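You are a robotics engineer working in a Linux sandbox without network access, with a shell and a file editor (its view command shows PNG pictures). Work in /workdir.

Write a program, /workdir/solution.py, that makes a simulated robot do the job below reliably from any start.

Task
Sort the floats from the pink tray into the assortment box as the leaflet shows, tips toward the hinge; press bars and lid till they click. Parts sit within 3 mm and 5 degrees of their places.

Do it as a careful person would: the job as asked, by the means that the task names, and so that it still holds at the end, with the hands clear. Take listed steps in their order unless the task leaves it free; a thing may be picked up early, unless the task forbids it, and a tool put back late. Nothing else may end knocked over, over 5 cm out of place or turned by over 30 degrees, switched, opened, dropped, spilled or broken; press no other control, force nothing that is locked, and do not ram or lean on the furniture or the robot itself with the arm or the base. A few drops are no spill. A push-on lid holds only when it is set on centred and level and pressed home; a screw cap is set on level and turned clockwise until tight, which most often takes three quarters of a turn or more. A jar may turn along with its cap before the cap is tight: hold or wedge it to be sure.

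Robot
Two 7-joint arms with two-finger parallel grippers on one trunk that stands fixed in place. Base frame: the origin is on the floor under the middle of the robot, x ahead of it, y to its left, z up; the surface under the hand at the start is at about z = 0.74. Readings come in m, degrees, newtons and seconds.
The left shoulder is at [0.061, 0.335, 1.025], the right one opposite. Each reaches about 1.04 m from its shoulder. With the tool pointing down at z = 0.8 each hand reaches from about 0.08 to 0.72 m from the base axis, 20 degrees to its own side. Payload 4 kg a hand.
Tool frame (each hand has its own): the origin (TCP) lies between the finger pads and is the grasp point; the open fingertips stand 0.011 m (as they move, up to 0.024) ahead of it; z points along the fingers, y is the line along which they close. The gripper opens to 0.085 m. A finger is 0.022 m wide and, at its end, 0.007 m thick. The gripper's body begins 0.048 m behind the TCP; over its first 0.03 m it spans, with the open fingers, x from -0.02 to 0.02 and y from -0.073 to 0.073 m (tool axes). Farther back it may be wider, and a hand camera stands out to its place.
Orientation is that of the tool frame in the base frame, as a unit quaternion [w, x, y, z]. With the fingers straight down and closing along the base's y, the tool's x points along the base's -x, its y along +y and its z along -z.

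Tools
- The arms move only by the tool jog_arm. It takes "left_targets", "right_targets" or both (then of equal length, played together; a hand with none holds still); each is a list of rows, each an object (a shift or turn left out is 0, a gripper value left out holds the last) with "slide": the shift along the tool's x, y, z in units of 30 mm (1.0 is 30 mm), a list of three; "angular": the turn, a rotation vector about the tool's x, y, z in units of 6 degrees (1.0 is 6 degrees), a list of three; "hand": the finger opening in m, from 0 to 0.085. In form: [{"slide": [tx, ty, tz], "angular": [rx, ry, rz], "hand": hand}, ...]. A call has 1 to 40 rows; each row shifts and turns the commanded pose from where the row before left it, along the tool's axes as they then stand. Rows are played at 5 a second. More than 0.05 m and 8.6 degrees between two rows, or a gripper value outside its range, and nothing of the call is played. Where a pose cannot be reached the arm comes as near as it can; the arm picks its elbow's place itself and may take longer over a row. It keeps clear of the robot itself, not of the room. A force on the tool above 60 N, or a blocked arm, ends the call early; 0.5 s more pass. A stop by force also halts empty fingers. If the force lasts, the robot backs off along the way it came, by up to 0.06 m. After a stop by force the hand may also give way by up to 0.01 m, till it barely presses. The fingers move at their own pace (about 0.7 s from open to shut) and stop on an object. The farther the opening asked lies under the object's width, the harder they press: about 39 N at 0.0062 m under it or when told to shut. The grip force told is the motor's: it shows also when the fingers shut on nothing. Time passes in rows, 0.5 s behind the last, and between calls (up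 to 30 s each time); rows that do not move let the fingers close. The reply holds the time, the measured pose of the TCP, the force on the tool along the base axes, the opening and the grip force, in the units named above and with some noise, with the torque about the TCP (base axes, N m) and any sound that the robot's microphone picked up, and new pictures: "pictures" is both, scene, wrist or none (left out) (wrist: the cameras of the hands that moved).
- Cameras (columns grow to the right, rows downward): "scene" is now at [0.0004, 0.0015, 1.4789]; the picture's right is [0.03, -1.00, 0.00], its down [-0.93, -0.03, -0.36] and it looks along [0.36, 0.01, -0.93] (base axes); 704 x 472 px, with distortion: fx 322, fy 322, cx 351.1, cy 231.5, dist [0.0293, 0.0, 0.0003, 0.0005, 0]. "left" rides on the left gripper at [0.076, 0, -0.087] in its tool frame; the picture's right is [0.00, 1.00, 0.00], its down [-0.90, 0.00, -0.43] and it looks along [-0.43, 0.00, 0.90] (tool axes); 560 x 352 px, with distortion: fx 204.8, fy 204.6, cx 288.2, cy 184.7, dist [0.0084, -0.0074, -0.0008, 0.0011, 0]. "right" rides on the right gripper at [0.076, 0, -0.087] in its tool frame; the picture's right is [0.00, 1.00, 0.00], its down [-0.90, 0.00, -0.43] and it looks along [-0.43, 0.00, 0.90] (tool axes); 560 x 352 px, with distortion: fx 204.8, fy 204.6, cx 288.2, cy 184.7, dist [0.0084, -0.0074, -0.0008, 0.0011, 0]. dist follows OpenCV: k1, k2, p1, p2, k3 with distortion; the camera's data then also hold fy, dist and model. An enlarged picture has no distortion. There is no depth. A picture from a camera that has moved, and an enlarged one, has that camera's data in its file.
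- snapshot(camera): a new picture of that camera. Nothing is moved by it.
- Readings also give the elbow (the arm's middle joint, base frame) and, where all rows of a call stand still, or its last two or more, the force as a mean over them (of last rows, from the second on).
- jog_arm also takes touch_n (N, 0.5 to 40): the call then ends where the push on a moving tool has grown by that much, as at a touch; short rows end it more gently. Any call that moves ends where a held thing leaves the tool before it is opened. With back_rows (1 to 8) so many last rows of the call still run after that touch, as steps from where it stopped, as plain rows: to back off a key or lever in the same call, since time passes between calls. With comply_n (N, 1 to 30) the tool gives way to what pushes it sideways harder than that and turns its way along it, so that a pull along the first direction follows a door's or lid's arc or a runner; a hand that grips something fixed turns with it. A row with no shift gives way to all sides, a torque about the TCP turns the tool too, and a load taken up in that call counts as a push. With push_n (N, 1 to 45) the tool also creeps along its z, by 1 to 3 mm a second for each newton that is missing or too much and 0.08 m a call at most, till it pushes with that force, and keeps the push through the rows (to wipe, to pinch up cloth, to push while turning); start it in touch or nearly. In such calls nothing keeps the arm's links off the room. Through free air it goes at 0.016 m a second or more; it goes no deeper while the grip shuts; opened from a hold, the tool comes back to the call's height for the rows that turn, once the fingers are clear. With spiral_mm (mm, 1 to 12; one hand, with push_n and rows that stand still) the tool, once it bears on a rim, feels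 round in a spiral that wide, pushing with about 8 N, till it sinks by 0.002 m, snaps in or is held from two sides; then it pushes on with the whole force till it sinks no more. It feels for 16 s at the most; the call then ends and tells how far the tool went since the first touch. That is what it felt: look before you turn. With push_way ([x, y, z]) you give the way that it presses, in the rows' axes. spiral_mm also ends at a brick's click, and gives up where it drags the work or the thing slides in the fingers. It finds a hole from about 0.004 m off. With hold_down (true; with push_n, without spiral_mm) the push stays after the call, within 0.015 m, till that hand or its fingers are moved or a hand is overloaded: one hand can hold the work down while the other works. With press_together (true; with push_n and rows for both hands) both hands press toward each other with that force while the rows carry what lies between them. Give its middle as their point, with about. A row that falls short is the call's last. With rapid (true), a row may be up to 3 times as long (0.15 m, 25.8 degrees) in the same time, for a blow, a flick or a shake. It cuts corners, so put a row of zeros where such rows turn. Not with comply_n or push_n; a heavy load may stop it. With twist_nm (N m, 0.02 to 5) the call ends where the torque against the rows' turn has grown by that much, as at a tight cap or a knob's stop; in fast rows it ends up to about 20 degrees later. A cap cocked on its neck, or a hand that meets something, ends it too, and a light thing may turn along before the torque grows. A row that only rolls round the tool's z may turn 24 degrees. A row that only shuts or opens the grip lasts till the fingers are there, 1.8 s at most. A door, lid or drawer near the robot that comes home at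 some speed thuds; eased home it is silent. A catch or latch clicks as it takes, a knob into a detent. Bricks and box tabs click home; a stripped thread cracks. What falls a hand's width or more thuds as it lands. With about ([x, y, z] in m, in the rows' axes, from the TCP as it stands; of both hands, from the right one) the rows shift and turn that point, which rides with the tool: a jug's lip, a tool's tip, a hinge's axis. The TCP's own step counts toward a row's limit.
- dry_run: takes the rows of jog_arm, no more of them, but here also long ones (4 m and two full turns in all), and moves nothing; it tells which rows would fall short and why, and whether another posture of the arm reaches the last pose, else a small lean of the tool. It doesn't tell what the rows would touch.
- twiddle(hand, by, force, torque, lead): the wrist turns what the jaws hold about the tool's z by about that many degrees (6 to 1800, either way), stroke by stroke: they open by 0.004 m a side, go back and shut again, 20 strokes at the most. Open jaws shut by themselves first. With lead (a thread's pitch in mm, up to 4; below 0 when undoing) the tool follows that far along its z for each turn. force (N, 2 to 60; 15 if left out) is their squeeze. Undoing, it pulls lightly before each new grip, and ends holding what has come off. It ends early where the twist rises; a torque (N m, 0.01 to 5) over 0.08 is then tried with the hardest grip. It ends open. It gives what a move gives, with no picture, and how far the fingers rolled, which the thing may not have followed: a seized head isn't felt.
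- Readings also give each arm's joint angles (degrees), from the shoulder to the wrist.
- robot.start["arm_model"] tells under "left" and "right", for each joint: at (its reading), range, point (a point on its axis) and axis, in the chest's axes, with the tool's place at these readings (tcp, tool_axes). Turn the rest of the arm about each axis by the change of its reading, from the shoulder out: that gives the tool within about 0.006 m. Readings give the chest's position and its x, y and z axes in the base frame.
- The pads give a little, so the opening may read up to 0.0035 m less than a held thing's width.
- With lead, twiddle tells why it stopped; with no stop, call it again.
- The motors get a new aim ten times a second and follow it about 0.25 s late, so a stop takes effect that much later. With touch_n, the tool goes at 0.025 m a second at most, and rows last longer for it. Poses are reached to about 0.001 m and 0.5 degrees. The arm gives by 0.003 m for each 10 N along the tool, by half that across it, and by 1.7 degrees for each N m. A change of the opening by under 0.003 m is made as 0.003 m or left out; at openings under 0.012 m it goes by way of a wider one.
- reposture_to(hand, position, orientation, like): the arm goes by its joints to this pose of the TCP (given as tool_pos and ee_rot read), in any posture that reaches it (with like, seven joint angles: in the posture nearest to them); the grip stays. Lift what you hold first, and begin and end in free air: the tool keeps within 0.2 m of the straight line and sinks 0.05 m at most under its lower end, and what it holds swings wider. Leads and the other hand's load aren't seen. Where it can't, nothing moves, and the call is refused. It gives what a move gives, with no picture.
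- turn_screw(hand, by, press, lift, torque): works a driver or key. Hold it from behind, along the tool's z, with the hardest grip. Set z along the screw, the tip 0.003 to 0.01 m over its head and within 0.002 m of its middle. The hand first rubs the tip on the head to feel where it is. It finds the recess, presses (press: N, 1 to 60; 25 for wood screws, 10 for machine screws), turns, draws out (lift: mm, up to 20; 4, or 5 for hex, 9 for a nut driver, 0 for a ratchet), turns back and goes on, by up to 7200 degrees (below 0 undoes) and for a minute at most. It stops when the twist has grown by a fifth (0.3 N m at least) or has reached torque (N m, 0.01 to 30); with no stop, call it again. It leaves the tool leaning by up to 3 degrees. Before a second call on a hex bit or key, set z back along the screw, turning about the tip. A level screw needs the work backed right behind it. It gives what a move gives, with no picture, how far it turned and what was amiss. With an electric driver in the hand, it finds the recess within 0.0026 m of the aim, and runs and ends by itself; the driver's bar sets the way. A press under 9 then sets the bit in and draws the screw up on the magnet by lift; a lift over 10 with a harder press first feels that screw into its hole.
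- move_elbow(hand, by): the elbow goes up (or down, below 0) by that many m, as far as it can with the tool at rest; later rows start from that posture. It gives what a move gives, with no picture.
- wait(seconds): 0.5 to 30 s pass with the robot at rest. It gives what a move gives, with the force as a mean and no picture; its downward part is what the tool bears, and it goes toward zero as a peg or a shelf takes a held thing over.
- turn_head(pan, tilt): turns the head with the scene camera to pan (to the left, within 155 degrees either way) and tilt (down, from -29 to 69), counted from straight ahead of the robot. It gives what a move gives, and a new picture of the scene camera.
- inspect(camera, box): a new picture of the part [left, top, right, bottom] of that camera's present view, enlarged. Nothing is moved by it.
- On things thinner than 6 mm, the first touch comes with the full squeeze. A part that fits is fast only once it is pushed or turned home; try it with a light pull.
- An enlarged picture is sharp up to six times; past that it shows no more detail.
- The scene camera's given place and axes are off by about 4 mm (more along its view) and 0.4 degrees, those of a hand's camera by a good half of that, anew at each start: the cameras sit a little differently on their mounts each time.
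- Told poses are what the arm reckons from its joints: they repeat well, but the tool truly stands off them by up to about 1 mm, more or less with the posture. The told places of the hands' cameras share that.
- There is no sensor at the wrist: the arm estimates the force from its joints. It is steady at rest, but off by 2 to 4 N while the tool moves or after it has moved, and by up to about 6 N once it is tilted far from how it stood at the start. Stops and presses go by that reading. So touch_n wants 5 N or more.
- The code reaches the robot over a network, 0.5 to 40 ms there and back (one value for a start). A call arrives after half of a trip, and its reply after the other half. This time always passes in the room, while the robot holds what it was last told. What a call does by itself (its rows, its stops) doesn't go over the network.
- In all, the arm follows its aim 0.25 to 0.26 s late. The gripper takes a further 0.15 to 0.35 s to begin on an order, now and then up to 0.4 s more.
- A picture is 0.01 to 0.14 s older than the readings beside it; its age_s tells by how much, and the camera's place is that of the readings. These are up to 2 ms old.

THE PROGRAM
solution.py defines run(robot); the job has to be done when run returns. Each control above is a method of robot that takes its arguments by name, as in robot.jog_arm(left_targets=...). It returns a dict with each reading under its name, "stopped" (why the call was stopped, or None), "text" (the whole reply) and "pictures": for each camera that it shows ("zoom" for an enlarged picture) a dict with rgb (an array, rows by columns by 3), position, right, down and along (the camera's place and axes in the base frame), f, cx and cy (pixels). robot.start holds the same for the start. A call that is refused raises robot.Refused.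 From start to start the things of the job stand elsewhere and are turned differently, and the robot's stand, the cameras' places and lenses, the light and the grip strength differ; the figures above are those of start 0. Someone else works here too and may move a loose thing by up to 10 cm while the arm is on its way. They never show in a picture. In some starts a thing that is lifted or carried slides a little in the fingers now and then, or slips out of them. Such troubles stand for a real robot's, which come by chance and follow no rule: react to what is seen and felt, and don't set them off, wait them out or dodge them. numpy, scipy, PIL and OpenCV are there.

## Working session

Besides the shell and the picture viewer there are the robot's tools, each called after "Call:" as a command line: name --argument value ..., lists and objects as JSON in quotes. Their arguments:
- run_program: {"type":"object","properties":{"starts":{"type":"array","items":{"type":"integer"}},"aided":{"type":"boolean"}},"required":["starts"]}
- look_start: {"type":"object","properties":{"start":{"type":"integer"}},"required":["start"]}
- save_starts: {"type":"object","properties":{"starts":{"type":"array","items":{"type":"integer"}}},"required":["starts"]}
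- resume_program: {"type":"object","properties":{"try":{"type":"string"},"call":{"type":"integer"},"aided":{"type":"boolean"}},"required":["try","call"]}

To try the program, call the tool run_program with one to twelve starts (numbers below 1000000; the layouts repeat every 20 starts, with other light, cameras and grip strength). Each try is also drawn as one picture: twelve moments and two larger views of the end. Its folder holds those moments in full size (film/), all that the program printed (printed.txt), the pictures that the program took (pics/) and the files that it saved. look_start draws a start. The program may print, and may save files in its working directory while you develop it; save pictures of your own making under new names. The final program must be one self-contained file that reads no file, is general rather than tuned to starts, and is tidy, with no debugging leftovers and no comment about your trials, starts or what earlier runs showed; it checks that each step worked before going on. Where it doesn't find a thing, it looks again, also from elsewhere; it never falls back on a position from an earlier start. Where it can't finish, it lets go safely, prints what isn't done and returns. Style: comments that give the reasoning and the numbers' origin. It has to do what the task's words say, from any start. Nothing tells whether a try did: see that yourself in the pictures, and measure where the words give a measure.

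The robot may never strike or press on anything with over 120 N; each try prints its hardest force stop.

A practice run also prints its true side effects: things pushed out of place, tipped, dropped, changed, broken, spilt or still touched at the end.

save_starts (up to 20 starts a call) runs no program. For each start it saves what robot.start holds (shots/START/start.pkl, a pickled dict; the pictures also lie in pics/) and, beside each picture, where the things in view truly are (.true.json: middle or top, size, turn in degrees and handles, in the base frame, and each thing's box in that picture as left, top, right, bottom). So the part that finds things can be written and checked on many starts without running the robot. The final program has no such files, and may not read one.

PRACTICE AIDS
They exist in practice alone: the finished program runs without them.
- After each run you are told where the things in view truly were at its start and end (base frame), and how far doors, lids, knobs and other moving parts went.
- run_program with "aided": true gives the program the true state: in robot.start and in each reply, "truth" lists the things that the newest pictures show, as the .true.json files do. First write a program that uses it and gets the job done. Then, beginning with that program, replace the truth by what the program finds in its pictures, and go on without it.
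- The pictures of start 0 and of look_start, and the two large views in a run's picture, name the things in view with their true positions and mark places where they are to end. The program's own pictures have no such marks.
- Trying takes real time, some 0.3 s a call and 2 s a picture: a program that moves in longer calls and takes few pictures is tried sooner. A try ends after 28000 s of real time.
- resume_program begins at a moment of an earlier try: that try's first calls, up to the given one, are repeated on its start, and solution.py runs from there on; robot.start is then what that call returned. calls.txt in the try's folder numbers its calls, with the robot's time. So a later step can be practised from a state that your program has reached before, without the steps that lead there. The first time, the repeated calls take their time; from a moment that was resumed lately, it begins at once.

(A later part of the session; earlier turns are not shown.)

View /workdir/pics/a.png

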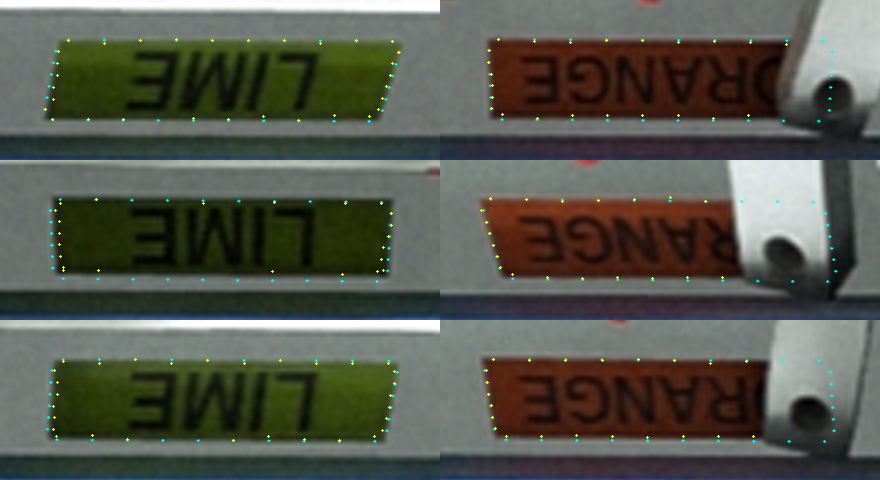

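```bash
cd /workdir && wc -l src/*.py && cat mk.sh && cat src/10_geometry.py src/20_view.py src/30_fit.py
```

```text
   87 src/10_geometry.py
   62 src/20_view.py
  130 src/30_fit.py
   85 src/35_colour.py
  245 src/40_parts.py
   90 src/45_box.py
  235 src/50_arm.py
  199 src/55_grasp.py
  605 src/60_job.py
 1738 total
#!/bin/bash
# mk.sh [extra files]: build solution.py from src plus extras
cd /workdir; cat src/*.py > dev/lib.py; cat src/*.py "$@" > solution.py; python3 -m py_compile solution.py
from collections import Counter, namedtuple
from contextlib import suppress
from functools import cache, partial
from itertools import product

import cv2
import numpy as np
from scipy.ndimage import gaussian_filter1d
from scipy.spatial.transform import Rotation

MM = 1e-3
X, Y, Z = np.eye(3)
TABLE = 0.74


# ---------------------------------------------------------------- poses

def rot(vector):
    """Rotation matrix of a rotation vector in degrees."""
    return cv2.Rodrigues(np.radians(np.asarray(vector, float)))[0]


def rotvec(matrix):
    return Rotation.from_matrix(matrix).as_rotvec(degrees=True)


def wrap(angle, period=360):
    return (angle + period / 2) % period - period / 2


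def heading(vector):
    return np.degrees(np.arctan2(vector[1], vector[0]))


def norm(vector):
    return np.linalg.norm(vector, axis=-1)


def unit(vector):
    return vector / norm(vector)[..., None]


class Pose:
    """A rigid transform. pose(points) maps points, a @ b chains two poses."""

    def __init__(self, p=(0, 0, 0), R=np.eye(3)):
        self.p, self.R = np.array(p, float), np.array(R, float)

    def __call__(self, points):
        return np.asarray(points) @ self.R.T + self.p

    def __matmul__(self, other):
        return Pose(self(other.p), self.R @ other.R)

    def inv(self):
        return Pose(-self.R.T @ self.p, self.R.T)

    def moved(self, shift):
        return Pose(self.p + shift, self.R)

    def at_height(self, z):
        return self.moved((z - self.p[2]) * Z)

    def turned(self, vector):
        """Turned about its own axes by a rotation vector in degrees."""
        return Pose(self.p, self.R @ rot(vector))

    def unrolled(self):
        """Turned about its x until its y is level."""
        across = unit(np.cross(Z, self.R[:, 0]))
        return Pose(self.p, np.c_[self.R[:, 0], across, np.cross(self.R[:, 0], across)])

    def backed(self, distance):
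        """A tool pose drawn back along the fingers."""
        return self.moved(-distance * self.R[:, 2])

    @property
    def yaw(self):
        return heading(self.R[:, 0])


def level(p, yaw):
    return Pose(p, rot(yaw * Z))


# Fingers down, the tool's x (the camera's side) along the x of the parent frame.
DOWN = rot(180 * X)


# ---------------------------------------------------------------- pictures

class View:
    """A picture with the pose and lens of its camera."""

    def __init__(self, picture, gains=1.0):
        u, _, v = np.linalg.svd(np.array([picture[k] for k in ("right", "down", "along")], float).T)
        self.pose = Pose(picture["position"], u @ v)
        self.rgb = np.float32(picture["rgb"])
        self.tone(gains)
        self.focal = np.array([picture["f"], picture.get("fy", picture["f"])])
        self.centre = np.array([picture["cx"], picture["cy"]]) - 0.5  # told from a pixel's corner
        self.size = np.array(self.rgb.shape[1::-1])

    def project(self, points, pose=None):
        """Pixels of base-frame points. Only enlarged pictures are measured: they have no distortion."""
        q = (pose or self.pose).inv()(points)
        return q[..., :2] / np.maximum(q[..., 2:], MM) * self.focal + self.centre

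    def shows(self, points):
        pixels = self.project(points)
        return ((pixels > 1) & (pixels < self.size - 2)).all(-1)

    def sample(self, points):
        """Colours where a grid of points appears; black outside the picture."""
        return self.at(self.project(points))

    def at(self, pixels):
        if not pixels.size:
            return np.zeros((*pixels.shape[:2], 3))
        return cv2.remap(self.rgb, np.clip(pixels, -9, 9999).astype(np.float32), None, cv2.INTER_LINEAR)

    def tone(self, gains):
        """Scales the colours, but not where they are burnt out: there they have no cast."""
        self.rgb *= gains ** (1 - (self.rgb / 255) ** 6)

    def balance(self, points, tint):
        """Takes out the colour cast, given the true tint of most of a grid of points; returns the gains."""
        gains = tint / np.median(unit(self.sample(points) + 1), (0, 1))
        gains = np.clip(gains / gains.mean(), 0.85, 1.15)
        self.tone(gains)
        return gains

    def window(self, points, pose):
        """The part of the picture that holds these points with the camera at pose."""
        pixels = self.project(points, pose)
        low = np.clip(pixels.min(0) - 3, 0, self.size - 40)
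        high = np.clip(pixels.max(0) + 3, low + 40, self.size)
        return [int(v) for v in (*low, *high)]


def corners(half_x, half_y, heights=(0,)):
    return np.array([(i * half_x, j * half_y, z) for z in heights for i, j in ((-1, -1), (1, -1), (1, 1), (-1, 1))])


def wall(outline, heights):
    """Points 4 mm apart round a closed outline, repeated at each of the heights above it."""
    ring = [np.linspace(a, b, int(norm(b - a) / (4 * MM)) + 1, endpoint=False)
            for a, b in zip(outline, np.roll(outline, -1, 0))]
    return np.concatenate([np.concatenate(ring) + z * Z for z in heights])


# ---------------------------------------------------------------- fitting outlines

class Outline:
    """Points along a thing's edges, in its own frame, with the edge's direction and the way out."""

    def __init__(self, points, along, outward):
        self.points, self.along, self.outward = (np.array(a, float) for a in (points, along, outward))

    def __add__(self, other):
        return Outline(np.r_[self.points, other.points], np.r_[self.along, other.along],
                       np.r_[self.outward, other.outward])

    def __getitem__(self, chosen):
        return Outline(self.points[chosen], self.along[chosen], self.outward[chosen])

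    def placed(self, pose):
        return Outline(pose(self.points), self.along @ pose.R.T, self.outward @ pose.R.T)


def segment(a, b, outward, spacing=2 * MM):
    """A straight edge; its last 1.5 mm at each end are left out, as corners are blurred."""
    a, b = np.array(a, float), np.array(b, float)
    along, count = unit(b - a), int(np.clip(norm(b - a) / spacing, 6, 24))
    trim = min(1.5 * MM, 0.3 * norm(b - a))
    return Outline(np.linspace(a + trim * along, b - trim * along, count), [along] * count, [outward] * count)


def joined(outlines):
    return sum(outlines[1:], outlines[0])


def rectangle(centre, half_x, half_y, spacing=2 * MM):
    c = centre + corners(half_x, half_y)
    return joined([segment(c[i], c[(i + 1) % 4], out, spacing) for i, out in enumerate((-Y, X, Y, -X))])


def hole(centre, radius):
    inward = np.array([rot(a * Z)[:, 0] for a in range(0, 360, 20)])
    return Outline(centre - radius * inward, np.cross(Z, inward), inward)


def find_edges(view, pose, outline, measure, reach):
    """Searches across each outline point, reach metres either way, for the steepest fall of measure.

    Returns which points had one, their pixels and the picture directions searched.
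    """
    edge = outline.placed(pose)
    pixels = view.project(edge.points)
    along = unit(view.project(edge.points + 0.1 * MM * edge.along) - pixels + 1e-9)
    across = along[:, ::-1] * (1, -1)
    across *= np.sign(((view.project(edge.points + 0.1 * MM * edge.outward) - pixels) * across).sum(1))[:, None]
    span = reach * view.focal[0] / norm(edge.points - view.pose.p) + 2
    offsets = np.linspace(-1, 1, 49) * span[:, None]
    probes = pixels[:, None] + offsets[..., None] * across[:, None]
    profile = measure(view.at(probes))
    fall = -gaussian_filter1d(profile, 1.5, axis=1, order=1, mode="nearest")
    rows, peak = np.arange(len(fall)), fall[:, 1:-1].argmax(1) + 1
    before, top, after = (fall[rows, peak + k] for k in (-1, 0, 1))
    shift = offsets[rows, peak] + span / 24 * np.clip((before - after) / (2 * (before + after) - 4 * top - 1e-9), -1, 1)
    found = pixels + shift[:, None] * across
    sides = measure(view.at(found[:, None] + np.array([-2.5, 2.5])[:, None] * across[:, None]))
    inside = ((probes > 0) & (probes < view.size - 1)).all((1, 2))
    return inside & (sides[:, 0] - sides[:, 1] > 1) & (peak > 1) & (peak < 47), found, across


def nudged(pose, change):
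    """pose shifted (mm) and turned (degrees) in its own axes."""
    return pose @ Pose(change[:3] * MM, rot(change[3:]))


def fit_outline(views, guess, outlines, spread, reaches):
    """Moves guess until the thing's edges lie on those in the views; returns it and each outline's share that do.

    outlines(eye, reach) gives (outline, measure) pairs for a camera at eye in the thing's frame. spread
    tells how far guess may be off (mm and degrees, in its own axes). Hidden edges drop out as outliers.
    """
    spread, change = np.array(spread, float), np.zeros(6)
    for reach in reaches:
        pose, matches = nudged(guess, change * spread), []
        for view in views:
            pairs = outlines(pose.inv()(view.pose.p), reach)
            found = [find_edges(view, pose, outline, measure, reach * MM) for outline, measure in pairs]
            good, pixels, across = map(np.concatenate, zip(*found))
            # Matches count in full up to a fifth of the reach, and always up to 0.4 pixels.
            scale = max(0.4, 0.2 * reach * MM * view.focal[0] / norm(pose.p - view.pose.p))
            points = np.concatenate([outline.points for outline, _ in pairs])
            groups = np.concatenate([[k] * len(outline.points) for k, (outline, _) in enumerate(pairs)])
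            matches.append((view, points, pixels, across * good[:, None] / scale, good, groups))

        def misses(trial):
            moved = nudged(guess, trial * spread)
            return np.concatenate([((v.project(moved(p)) - q) * n).sum(1) for v, p, q, n, *_ in matches])

        for leniency in (3, 2, 1.5, 1, 1, 1, 1):
            miss = misses(change)
            slope = np.array([(misses(change + 1e-3 * e) - miss) / 1e-3 for e in np.eye(6)])
            weighted = slope / (1 + (miss / leniency) ** 2) ** 1.5
            change -= np.linalg.solve(weighted @ slope.T + np.eye(6), weighted @ miss + change)
    good, groups = (np.concatenate([match[k] for match in matches]) for k in (-2, -1))
    fitting = good & (np.abs(misses(change)) < 2)
    shares = np.array([fitting[groups == k].sum() / max(1, np.sum(groups == k)) for k in range(len(pairs))])
    return nudged(guess, change * spread), shares


# Measures for find_edges, scaled so that a fall of 1 stands clear of the pictures' grain.
def colourfulness(rgb):
    return np.ptp(rgb, axis=-1) / 14


def brightness(rgb):
    return rgb.min(-1) / 14


def darkness(rgb):
    return -rgb.max(-1) / 25


def blueness(rgb):
    return (rgb[..., 2] - rgb[..., :2].max(-1)) / (rgb.max(-1) + 25) / 0.12


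def bright_blueness(rgb):
    return (rgb[..., 2] - rgb[..., 0]).clip(0) / 25


def sameness(rgb):
    """For a thing that may be brighter or darker than its ground: likeness to the innermost sample."""
    return -norm(rgb - rgb[:, :1]) / 16
```

```bash
cd /workdir && cat src/35_colour.py src/40_parts.py src/45_box.py
```

```text
# ---------------------------------------------------------------- finding things by colour

def ramp(value, zero, one):
    return np.clip((value - zero) / (one - zero), 0, 1)


def colours(rgb):
    """How well each pixel fits each named colour, 0 to 1. The bands are wide, as light and cast vary."""
    hue, strength, value = cv2.split(cv2.cvtColor(rgb / 255, cv2.COLOR_RGB2HSV))
    lit = ramp(strength * value, 0.03, 0.08)

    def band(middle, half, least):
        return ramp(np.abs(wrap(hue - middle)), half + 4, half - 4) * ramp(strength, least - 0.08, least + 0.08) * lit

    return {"red": band(6, 19, 0.3), "yellow": band(66, 21, 0.3), "tan": band(34, 22, 0.17),
            "blue": band(224, 16, 0.28), "magenta": band(328, 18, 0.45),
            "white": ramp(strength, 0.28, 0.16) * ramp(value, 0.45, 0.65),
            "glare": ramp(strength, 0.38, 0.22) * ramp(value, 0.9, 0.97),
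            "black": ramp(value, 0.48, 0.32) * ramp(strength * value, 0.24, 0.14)}


class Plan:
    """A view laid flat on a level plane round centre, with cells of the given size."""

    def __init__(self, view, centre, half, cell):
        self.cell, self.origin = cell, centre - (*half, 0)
        i, j = np.mgrid[:int(2 * half[0] / cell), :int(2 * half[1] / cell)]
        self.points = self.origin + np.stack([i, j, 0 * i], -1) * cell
        self.rgb = view.sample(self.points)
        self.maps = colours(self.rgb)

    def disc(self, diameter):
        return cv2.getStructuringElement(cv2.MORPH_ELLIPSE, (int(diameter / self.cell) | 1,) * 2)

    def contours(self, mask, least):
        """The outlines of the mask's patches that are at least so many cells round."""
        found = cv2.findContours(mask, cv2.RETR_EXTERNAL, cv2.CHAIN_APPROX_NONE)[0]
        return [self.points[c[:, 0, 1], c[:, 0, 0]] for c in found if len(c) >= least]

    def streaks(self, mask, width):
        """Pose and length of the straight bands up to that width; a patch may be two that cross."""
        def fullest(across):
            order = np.sort(across)
            first = order[np.argmax(np.searchsorted(order, order + width) - np.arange(len(order)))]
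            return (across >= first) & (across < first + width)

        count, labels = cv2.connectedComponents(mask)
        for label in range(1, count):
            patch = rest = self.points[labels == label]
            for _ in range(2):
                if len(rest) * self.cell ** 2 > 0.5 * width ** 2:
                    band = max((fullest(rest @ rot(yaw * Z)[:, 1]) for yaw in range(0, 180, 3)), key=np.sum)
                    axes = level(rest[band].mean(0), heading(np.linalg.eigh(np.cov(rest[band].T))[1][:, -1]))
                    x, y, _ = axes.inv()(patch).T
                    x, rest = np.r_[0, x[np.abs(y) < width / 6]], rest[~band]
                    yield axes @ Pose((x.min() + x.max()) / 2 * X), np.ptp(x)

    def rectangles(self, colour):
        """Pose (x along the longer side) and size of the rectangle round each large patch of a colour."""
        mask = cv2.morphologyEx(np.uint8(self.maps[colour] > 0.3), cv2.MORPH_OPEN, self.disc(6 * MM))
        for points in self.contours(cv2.morphologyEx(mask, cv2.MORPH_CLOSE, self.disc(0.03)), 0.7 / self.cell):
            middle, size, angle = cv2.minAreaRect(np.float32(points[:, :2]))
            yield level((*middle, self.origin[2]), wrap(angle + 90 * (size[0] < size[1]), 180)), np.sort(size)[::-1]

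    def match(self, pattern, yaws, least, apart, most=8):
        """Level poses where a pattern of (x, y, map, weight) scores best; its first point must be in view."""
        xy, weights = np.array([p[:2] for p in pattern]), np.array([p[3] for p in pattern], float)
        weights /= weights[weights > 0].sum()
        pad = int(2 * norm(xy).max() / self.cell) + 2
        maps = {name: np.pad(self.maps[name], pad) for name in {p[2] for p in pattern}}
        rows, columns = np.nonzero(maps[pattern[0][2]] > 0.4)
        scores = np.zeros((len(yaws), len(rows)), np.float32)
        for score, yaw in zip(scores, yaws):
            steps = np.rint((xy - xy[0]) @ rot(yaw * Z)[:2, :2].T / self.cell).astype(int)
            for (i, j), point, weight in zip(steps, pattern, weights):
                score += weight * maps[point[2]][rows + i, columns + j]
        best, found = scores.max(0), []
        while len(found) < most and best.max(initial=0) > least:
            k = best.argmax()
            anchor = level(self.points[rows[k] - pad, columns[k] - pad], yaws[scores[:, k].argmax()])
            found.append(anchor @ Pose((*-xy[0], 0)))
            best[np.hypot(rows - rows[k], columns - columns[k]) * self.cell < apart] = 0
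        return found


# ---------------------------------------------------------------- the parts
# Sizes are measured on the parts. Each frame sits in the part's middle, x along it, z up.
# A part's holds are (place along it in mm, turn of the hand about z), best first; its bite is how far
# the fingertips reach below its top; its squeeze is the opening asked for to hold it.

Thing = namedtuple("Thing", "part pose score")
PLAY = 0.2, 0.3, 0.1, 0.5, 1  # a held part's spread for fitting, apart from the slide along its length


def best(things):
    return max(things, key=lambda thing: thing.score)


def spine(part, pose):
    return pose(np.linspace(-1, 1, 41)[:, None] * part.half * X)


def overlap(thing, spines, reach):
    """The share of the thing's length that lies within reach of any of the spines, seen from above."""
    gaps = spine(thing.part, thing.pose)[:, None] - np.reshape(spines, (-1, 3))
    return np.mean(norm(gaps[..., :2]).min(1, initial=1) < reach)


class Block:
    """A cuboid part. One that stands the right way up has a twin, fallen, for when it lies on its side."""

    tilt, turns, sure = 0, (0, 180), 0.5

    def __init__(self, name, size, bite, holds, upright=True):
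        self.name, self.half, self.bite = name, np.array(size) / 2 * MM, bite * MM
        self.holds = [(sign * along, turn) for along in holds for sign, turn in ((1, 0), (-1, 180))]
        self.surface = wall(corners(*self.half[:2]), (0, self.half[2]))
        # A strip lying flat offers only its thin edges: it is pinched lightly, and from as far down as can be.
        self.flat = size[2] < 5
        self.squeeze = self.flat * (size[1] - 3.5) * MM
        # A fallen part is taken well off its middle, which leaves room for the other hand.
        spots = [sign * along for along in (38, 56, 74) if along < size[0] / 2 for sign in (1, -1)]
        self.fallen = upright and type(self)(name, (size[0], size[2], size[1]), 8, spots, False)

    def silhouette(self, eye):
        """The outer outline seen from eye, without the edges that point at it."""
        edges, axes, half = [], np.eye(3), self.half
        for (a, b, c), i, j in product(((0, 1, 2), (1, 0, 2), (2, 0, 1)), (-1, 1), (-1, 1)):
            middle = i * half[b] * axes[b] + j * half[c] * axes[c]
            if (i * eye[b] > half[b]) != (j * eye[c] > half[c]) and abs(unit(eye - middle)[a]) < 0.9:
                edges.append(segment(middle - half[a] * axes[a], middle + half[a] * axes[a], i * axes[b] + j * axes[c]))
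        return joined(edges)

    def outlines(self, measure, whole, eye, reach):
        """Sides and ends of its whole outline, or just of its top: a shaded face can't be told from a shadow."""
        edges = self.silhouette(eye) if whole else rectangle(self.half[2] * Z, *self.half[:2])
        lengthwise = np.abs(edges.along[:, 0]) > 0.5
        return [(edges[lengthwise], measure), (edges[~lengthwise], measure)]

    def fit(self, views, guess, spread):
        reaches = [reach for reach in (12, 6, 3, 1.5, 0.8) if reach <= 2 * max(spread[:3])]
        fits = [fit_outline(views, guess, partial(self.outlines, *style), spread, reaches) for style in self.styles]
        return best(Thing(self, pose, self.rate(*shares)) for pose, shares in fits)


class Divider(Block):
    """A blue strip, notched in the middle to cross the other one."""

    styles = (blueness, True), (bright_blueness, False)

    def rate(self, sides, ends):
        return (3 * sides + ends) / 4

    def fit_held(self, view, expected):
        return self.fit([view], expected, (6, *PLAY))

    def find(self, view, centre, half):
        """Looks for blue streaks about as long as this divider, standing or lying."""
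        plan = Plan(view, centre + 0.015 * Z, half, MM)
        mask = cv2.dilate(np.uint8(plan.maps["blue"] > 0.5), plan.disc(7 * MM))  # bridges the notch
        for rough, length in plan.streaks(mask, 0.036):
            if abs(length / (2 * self.half[0]) - 1.1) < 0.17:
                # It may rest on the table or on the box's rim, anywhere along the line of sight.
                ray = (view.pose.p - rough.p) / (view.pose.p - rough.p)[2]
                yield best([self.fit([view], rough.moved(rise * MM * ray), (6, 6, 3, 0.1, 0.7, 3)) for rise in (4, 18)]
                           + [self.fallen.fit([view], rough.moved(rise * MM * ray), (6, 6, 6, 4, 2, 3))
                              for rise in (-8, 14)])

    def top_side(self, view, pose):
        """Which way along y a fallen divider's top lies: the long one's notch is there, the short one's opposite.

        The notch shows as a break in the face's colour.
        """
        rows = [view.sample(pose([[(x * MM, side * y * MM, 0) for x in range(-7, 8)] for y in range(5, 11)])).mean(0)
                for side in (1, -1)]
        left, right = (norm(row - np.median(row, 0)).max() for row in rows)
        return 1 if (left > right) == (self.name == LONG.name) else -1


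class Bar(Block):
    """A white keeper bar with a 5.5 mm hole right through it near each end."""

    styles = (brightness, True), (sameness, True), (brightness, False)
    sure = 0.65
    holes = np.array([(-44, 0, 6), (44, 0, 6)]) * MM

    def outlines(self, measure, whole, eye, reach):
        rims = [(hole(centre, 2.75 * MM), brightness) for centre in self.holes if self.fallen and reach < 2]
        return super().outlines(measure, whole, eye, reach) + rims

    def rate(self, sides, ends, *holes):
        """Other white strips have such sides, but no such ends. It counts as fallen if few holes' edges show."""
        return np.sqrt(sides * (ends + 2 * np.mean(holes or 0.5)) / 3)

    def fit_held(self, view, expected):
        """Over the white posts only its holes tell how far it has slid, and they need a close guess."""
        return best(self.fit([view], expected @ Pose(slide * MM * X), (1.5, *PLAY)) for slide in range(-10, 11, 2))

    def find(self, view, centre, half):
        """Looks for bright things wider than the box's thin rims and narrower than tub or leaflet."""
        plan = Plan(view, centre + 0.012 * Z, half, 1.5 * MM)
        grey = cv2.morphologyEx(plan.rgb.min(-1), cv2.MORPH_OPEN, plan.disc(7 * MM))
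        ground = cv2.morphologyEx(grey, cv2.MORPH_OPEN, plan.disc(45 * MM))
        plan.maps["bar"] = ramp(grey - ground, 20, 60) * plan.maps["white"]
        pattern = [(x * MM, y * MM, "bar", weight) for y, weight in ((0, 1), (-3, 1), (3, 1), (-15, -0.7), (15, -0.7))
                   for x in (0, -12, 12, -24, 24, -36, 36, -42, 42, -47, 47)]
        pattern += [(s * x * MM, y * MM, "bar", -0.7) for x in (52, 56, 60, 66) for s in (-1, 1) for y in (-3, 0, 3)]
        for rough in plan.match(pattern, np.arange(0, 180, 3), 0.65, 0.02):
            bar = self.fit([view], rough, (6, 4, 4, 3, 4, 4))
            yield best([bar, self.fallen.fit([view], bar.pose, (1, 1, 1, 1, 1, 1))])

    def top_side(self, view, pose):
        return 1


class Float:
    """A kind of float: a turned body with coloured bands; its x points to the tip."""

    turns, sure, flat = (0,), 0.58, False

    def __init__(self, name, profile, bands, belly, tilt):
        s, r = np.array(profile, float).T
        self.name, self.belly, self.tilt = name, belly * MM, tilt
        self.radius, self.half = r.max() * MM, np.array([s[-1], r.max(), r.max()]) * MM
        # Held by the belly, a little below its widest line, with the pads set back from posts and bars.
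        # 3 mm of squeeze give about 20 N.
        self.holds = [(belly - back, turn) for back in (1.5, 5, 8) for turn in (180, 0)]
        self.bite, self.squeeze = self.radius + 3.5 * MM, 2 * self.radius - 3 * MM
        run = np.r_[0, np.cumsum(np.hypot(np.diff(s), np.diff(r)))]
        s, r = (np.interp(np.arange(0.4, run[-1], 0.9), run, a) for a in (s, r))
        self.s, self.r = s * MM, r * MM
        self.normal = unit(np.c_[-np.gradient(r), np.gradient(s)])
        self.colour = np.array([next(c for end, c in bands if v < end) for v in s])
        self.surface = np.concatenate([np.outer(self.s, X)[::4] + np.outer(self.r, way)[::4] for way in (-Y, Z, Y)])

    def skin(self, eye):
        """Points on the side that faces eye and just beyond its outline, with their colours and signs."""
        sight = unit(eye)
        facing = unit(sight * (0, 1, 1))
        cosine = -self.normal[:, 0] * sight[0] / (self.normal[:, 1] * (facing @ sight))
        limb, points, names, signs = np.arccos(np.clip(cosine, -1, 1)), [], [], []
        for share, lift, sign in ((0.3, 0, 1), (1, -0.6 * MM, 1), (1, 0.7 * MM, -1), (1, 1.8 * MM, -0.5)):
            keep = np.abs(cosine) < 1 if share == 1 else cosine < 0.7
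            for angle in (share * limb[:, None], -share * limb[:, None]):
                radial = np.cos(angle) * facing + np.sin(angle) * np.cross(X, facing)
                s, r = (np.c_[self.s, self.r] + lift * self.normal).T
                points.append((s[:, None] * X + r[:, None] * radial)[keep])
                names.append(self.colour[keep])
                signs.append(np.full(keep.sum(), sign))
        return np.concatenate(points), np.concatenate(names), np.concatenate(signs)

    def likeness(self, view, poses):
        """For each pose, how well the colours fit inside the outline and end at it: 1 at best."""
        points, names, signs = self.skin(poses[0].inv()(view.pose.p))
        maps = colours(view.sample(np.array([pose(points) for pose in poses])))
        # White and black also occur round a float, in the box and in shadows, so they count inside only.
        signs = np.where(np.isin(names, ("white", "black")), np.maximum(signs, 0), signs)
        # Sunlight bleaches its back; up to a third of it may be excused for that.
        inside = (signs > 0).sum()
        excused = np.minimum(maps["glare"] @ ((signs > 0) & (names != "white")), inside / 3)
        return sum(maps[name] @ (signs * (names == name)) for name in set(names)) / (inside - excused)

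    def fit(self, views, guess, spread):
        """Climbs from guess to the best likeness; spread as in fit_outline, but rolling changes nothing."""
        spread, random = np.multiply(spread, (1, 1, 1, 0, 1, 1)), np.random.default_rng(0)
        mean, scatter = np.zeros(6), np.eye(6)
        for _ in range(9):
            trials = np.r_[[mean], random.multivariate_normal(mean, scatter, 70)]
            poses = [nudged(guess, trial * spread) for trial in trials]
            scores = np.mean([self.likeness(view, poses) for view in views], 0)
            elite = trials[np.argsort(scores - 0.004 * (trials ** 2).sum(1))[-12:]]
            scatter = 0.7 * (elite - mean).T @ (elite - mean) / len(elite) + 0.15 * scatter
            mean = elite.mean(0)
        return Thing(self, nudged(guess, mean * spread), scores.max())

    def fit_held(self, view, expected):
        return self.fit([view], expected, (3, *PLAY))

    def lying(self, place, floor):
        """Its pose at rest on a floor of that height: on the belly, the tip a little raised."""
        belly = level(place(self.belly * X), place.yaw).at_height(floor + self.radius)
        return belly.turned(-self.tilt * Y) @ Pose(-self.belly * X)

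    def spot(self, plan):
        order = sorted(range(1, len(self.s) - 1, 3), key=lambda k: abs(self.s[k] - self.belly - 6 * MM))
        pattern = [(self.s[k], side * (share * self.r[k] + out), self.colour[k], weight)
                   for share, out, weight in ((0.55, 0, 1), (1.2, 2.5 * MM, -0.5)) for k in order for side in (-1, 1)
                   if weight > 0 or self.colour[k] in ("red", "yellow")]
        return plan.match(pattern, np.arange(0, 360, 6), 0.42, 0.012, 12)


# Profile as (place, radius) and bands as (end, colour) in mm; then the belly's place and the tilt at rest.
FLOATS = [
    Float("wooden float", [(-32.6, 0), (-31.5, 2.3), (-29, 3.7), (-22.5, 5.1), (-2.5, 7.3), (2.5, 7.6), (6.5, 7.3),
                           (10, 6), (13, 4.2), (15.3, 1.6), (31.6, 1.6), (32.6, 0)],
          [(-1, "tan"), (5.8, "yellow"), (17.5, "red"), (22.3, "yellow"), (99, "red")], 2.5, 4),
    Float("pink float", [(-32, 0), (-31, 2.3), (-27, 4.3), (-22, 5.6), (-18.5, 6.2), (7, 6.2), (11, 5.4), (14, 3.8),
                         (15.8, 1.6), (31, 1.6), (32, 0)],
          [(-18.7, "black"), (18.2, "red"), (22.2, "yellow"), (99, "red")], -4, 0),
    Float("lime float", [(-25.6, 0), (-24.5, 2.2), (-20, 4.6), (-15, 6), (-10, 6.6), (-5, 6.7), (0, 6.2), (5, 4.9),
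                         (8.5, 3), (10, 1.6), (24.6, 1.5), (25.6, 0)],
          [(-15, "white"), (10, "yellow"), (12.7, "white"), (18.7, "yellow"), (99, "red")], -6, 4),
    Float("orange float", [(-23.2, 0), (-22, 1.8), (-16, 5), (-11, 7), (-6, 8.2), (-2.5, 8.5), (2, 7.8), (6, 5.6),
                           (9, 1.6), (22.2, 1.6), (23.2, 0)],
          [(11.2, "red"), (14.5, "yellow"), (99, "red")], -2.5, 7),
]
# A divider is held beside its notch, with one end just beyond the camera, where it shows as a single edge.
# A bar is held no deeper than lets the fingertips pass over the floats.
LONG = Divider("long divider", (229, 3, 27), 12, (30, 60))
SHORT = Divider("short divider", (169, 3, 27), 12, (-16, 44))
BAR = Bar("keeper bar", (100, 12, 12), 6.7, (0, -15, 15, -30, 30))


def find_floats(view, centre, half):
    """The floats round centre. Of two fits that share much of their length only the better one counts."""
    plan, found = Plan(view, centre + 0.01 * Z, half, MM), []
    for colour in ("red", "yellow", "tan"):
        plan.maps[colour] = np.maximum(plan.maps[colour], 0.6 * plan.maps["glare"])
    fits = [kind.fit([view], kind.lying(place, centre[2] + 3 * MM), (2, 1.5, 0, 0, 0, 4))
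            for kind in FLOATS for place in kind.spot(plan)]
    for thing in sorted(fits, key=lambda fit: -fit.score):
        if all(overlap(thing, spine(other.part, other.pose), 5 * MM) < 0.35 for other in found):
            found.append(thing)
    return found


def find_blocks(view, centre, half):
    return [thing for part in (LONG, SHORT, BAR) for thing in part.find(view, centre, half)]


# ---------------------------------------------------------------- box, tray and surroundings
# The box's frame lies in the middle of its floor, x along the hinge, y toward it.

FLOOR = TABLE + 2.8 * MM
BOX_HALF, RIM = np.array([117.5, 88]) * MM, 31.5 * MM
# The four sections in the order of FLOATS, as the leaflet and the printed labels have them.
SECTIONS = np.array([(-58.25, 43.25, 0), (58.25, 43.25, 0), (-58.25, -43.25, 0), (58.25, -43.25, 0)]) * MM
LABELS = SECTIONS + np.array([0, 34.3, 1.4]) * MM
LABEL_EDGES = [rectangle(centre, 25 * MM, 5.5 * MM, 5 * MM) for centre in LABELS]
LABEL_SPINES = [np.linspace(centre - 0.025 * X, centre + 0.025 * X, 21) for centre in LABELS]
# The milky floor serves as a grey card; the table's green shows through it a little.
FLOOR_GRID = np.array([[(x, y, 0) for x in np.linspace(-0.11, 0.11, 40)] for y in np.linspace(-0.08, 0.08, 30)])
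FLOOR_TINT = np.array([0.975, 1.025, 1])

# Where the parts belong, in the leaflet's order and as measured on its view from above. Cradles lie
# 31 mm apart; half a millimetre of their play is spent on room for a finger between two floats.
Place = namedtuple("Place", "part pose")
CRADLES = [Place(kind, kind.lying(level((section[0] + x * MM, y * MM, 0), 90), 0))
           for kind, section, y in zip(FLOATS, SECTIONS, (38.2, 37.8, -43.8, -43)) for x in (-31.5, 0, 31.5)]
KEEPERS = [Place(BAR, Pose(section + np.array([0, 17.8, 19]) * MM)) for section in SECTIONS]
PLACES = [Place(LONG, Pose(LONG.half[2] * Z)), Place(SHORT, level(SHORT.half[2] * Z, 90))] + CRADLES + KEEPERS

LID_LENGTH, LID_OPEN = 0.178, 135


def lid_pose(angle):
    """The lid in the box's frame; it reaches from the hinge along its -y."""
    return Pose((0, 90.5 * MM, 32 * MM), rot(-angle * X))


# The top of a post with its pin, from the middle of the bar's hole.
POST = np.r_[wall(corners(5 * MM, 6 * MM), [-6 * MM]), corners(2 * MM, 2 * MM, [MM])]
BOX_POINTS = np.concatenate([wall(corners(*BOX_HALF), np.linspace(0, RIM, 4))]
                            + [keeper.pose(pin * X + POST) for keeper in KEEPERS for pin in Bar.holes])
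# The open lid, and the latch that stands out from its free edge.
LID_POINTS = lid_pose(LID_OPEN)([*product(np.linspace(-0.119, 0.119, 35), np.linspace(-LID_LENGTH, 0, 26), (0, 7 * MM)),
                                 *product(np.linspace(-0.02, 0.02, 7), [-LID_LENGTH], (-7 * MM, -14 * MM))])

TRAY_HALF, TRAY_RIM, TRAY_FLOOR = np.array([0.149, 0.135]), TABLE + 15 * MM, TABLE + 4 * MM
BOARD_HALF, BOARD_TOP = np.array([0.125, 0.1]), TABLE + 8 * MM


def spot_box(view, centre, half):
    """Rough poses of the box, from the pattern of its four coloured labels."""
    plan = Plan(view, centre + 4 * MM * Z, half, 2 * MM)
    plan.maps = {name: cv2.dilate(m, plan.disc(6 * MM)) for name, m in plan.maps.items()}
    pattern = [(*(label[:2] + np.array([x, y]) * MM), colour, weight)
               for label, colour in zip(LABELS[[2, 0, 1, 3]], ("yellow", "tan", "red", "red"))
               for x, y, weight in [(x, y, 1) for x in (0, -11, 11, -23, 23) for y in (-4, 4)]
               + [(x, y, -1) for x, y in ((-33, 0), (33, 0), (-15, -14), (15, -14), (-15, 14), (15, 14))]]
    return [pose.at_height(FLOOR) for pose in plan.match(pattern, np.arange(0, 360, 2), 0.35, 0.02, 3)]


def fit_box(view, guess):
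    """The box by its labels' edges. The score counts the labels that fit; hand or glare may hide some."""
    pose, shares = fit_outline([view], guess, lambda *_: [(edges, colourfulness) for edges in LABEL_EDGES],
                               (5, 5, 0.7, 0.2, 0.2, 2), (5, 2.5, 1.2, 1.2))
    return Thing(None, level(pose.p, pose.yaw).at_height(FLOOR), ramp(shares, 0.45, 0.9).sum())


def find_tray(view, centre, half):
    """The tray's pose at the height of its rim, with its y to the left, or None."""
    plan = Plan(view, centre + (TRAY_RIM - TABLE) * Z, half, 2 * MM)
    for seen, (_, width) in plan.rectangles("magenta"):
        # The lid may hide its right side, so the left one counts unless the picture ends there.
        side = Y if view.shows(seen((width / 2 + 0.01) * Y)) else -Y
        return seen @ Pose((width / 2 - TRAY_HALF[1]) * side)
    return None


def find_board(view, centre, half):
    """The pose of the top of the wooden board that the dividers and bars come on, or None."""
    plan = Plan(view, centre + (BOARD_TOP - TABLE) * Z, half, 2 * MM)
    return next((pose for pose, size in plan.rectangles("tan") if norm(size / 2 - BOARD_HALF) < 7 * MM), None)


def find_tall(view, centre, half):
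    """The outlines of large pale things on the green table, as walls of the white tub's height."""
    plan = Plan(view, centre, half, 6 * MM)
    rgb = cv2.blur(plan.rgb, (3, 3)) + 1
    green, lit = 1 - rgb[..., 0] / rgb[..., 1], rgb[..., 1] > 50
    pale = lit & (green < np.percentile(green[lit], 80) / 2) & (np.ptp(rgb, axis=-1) < rgb.max(-1) / 4)
    mask = cv2.morphologyEx(np.uint8(pale), cv2.MORPH_OPEN, plan.disc(0.045))
    return [points + z * Z for points in plan.contours(mask, 20) for z in np.linspace(0, 0.1, 9)]


def within(frame, half, point):
    return bool(np.all(np.abs(frame.inv()(point)[:2]) < half))
```

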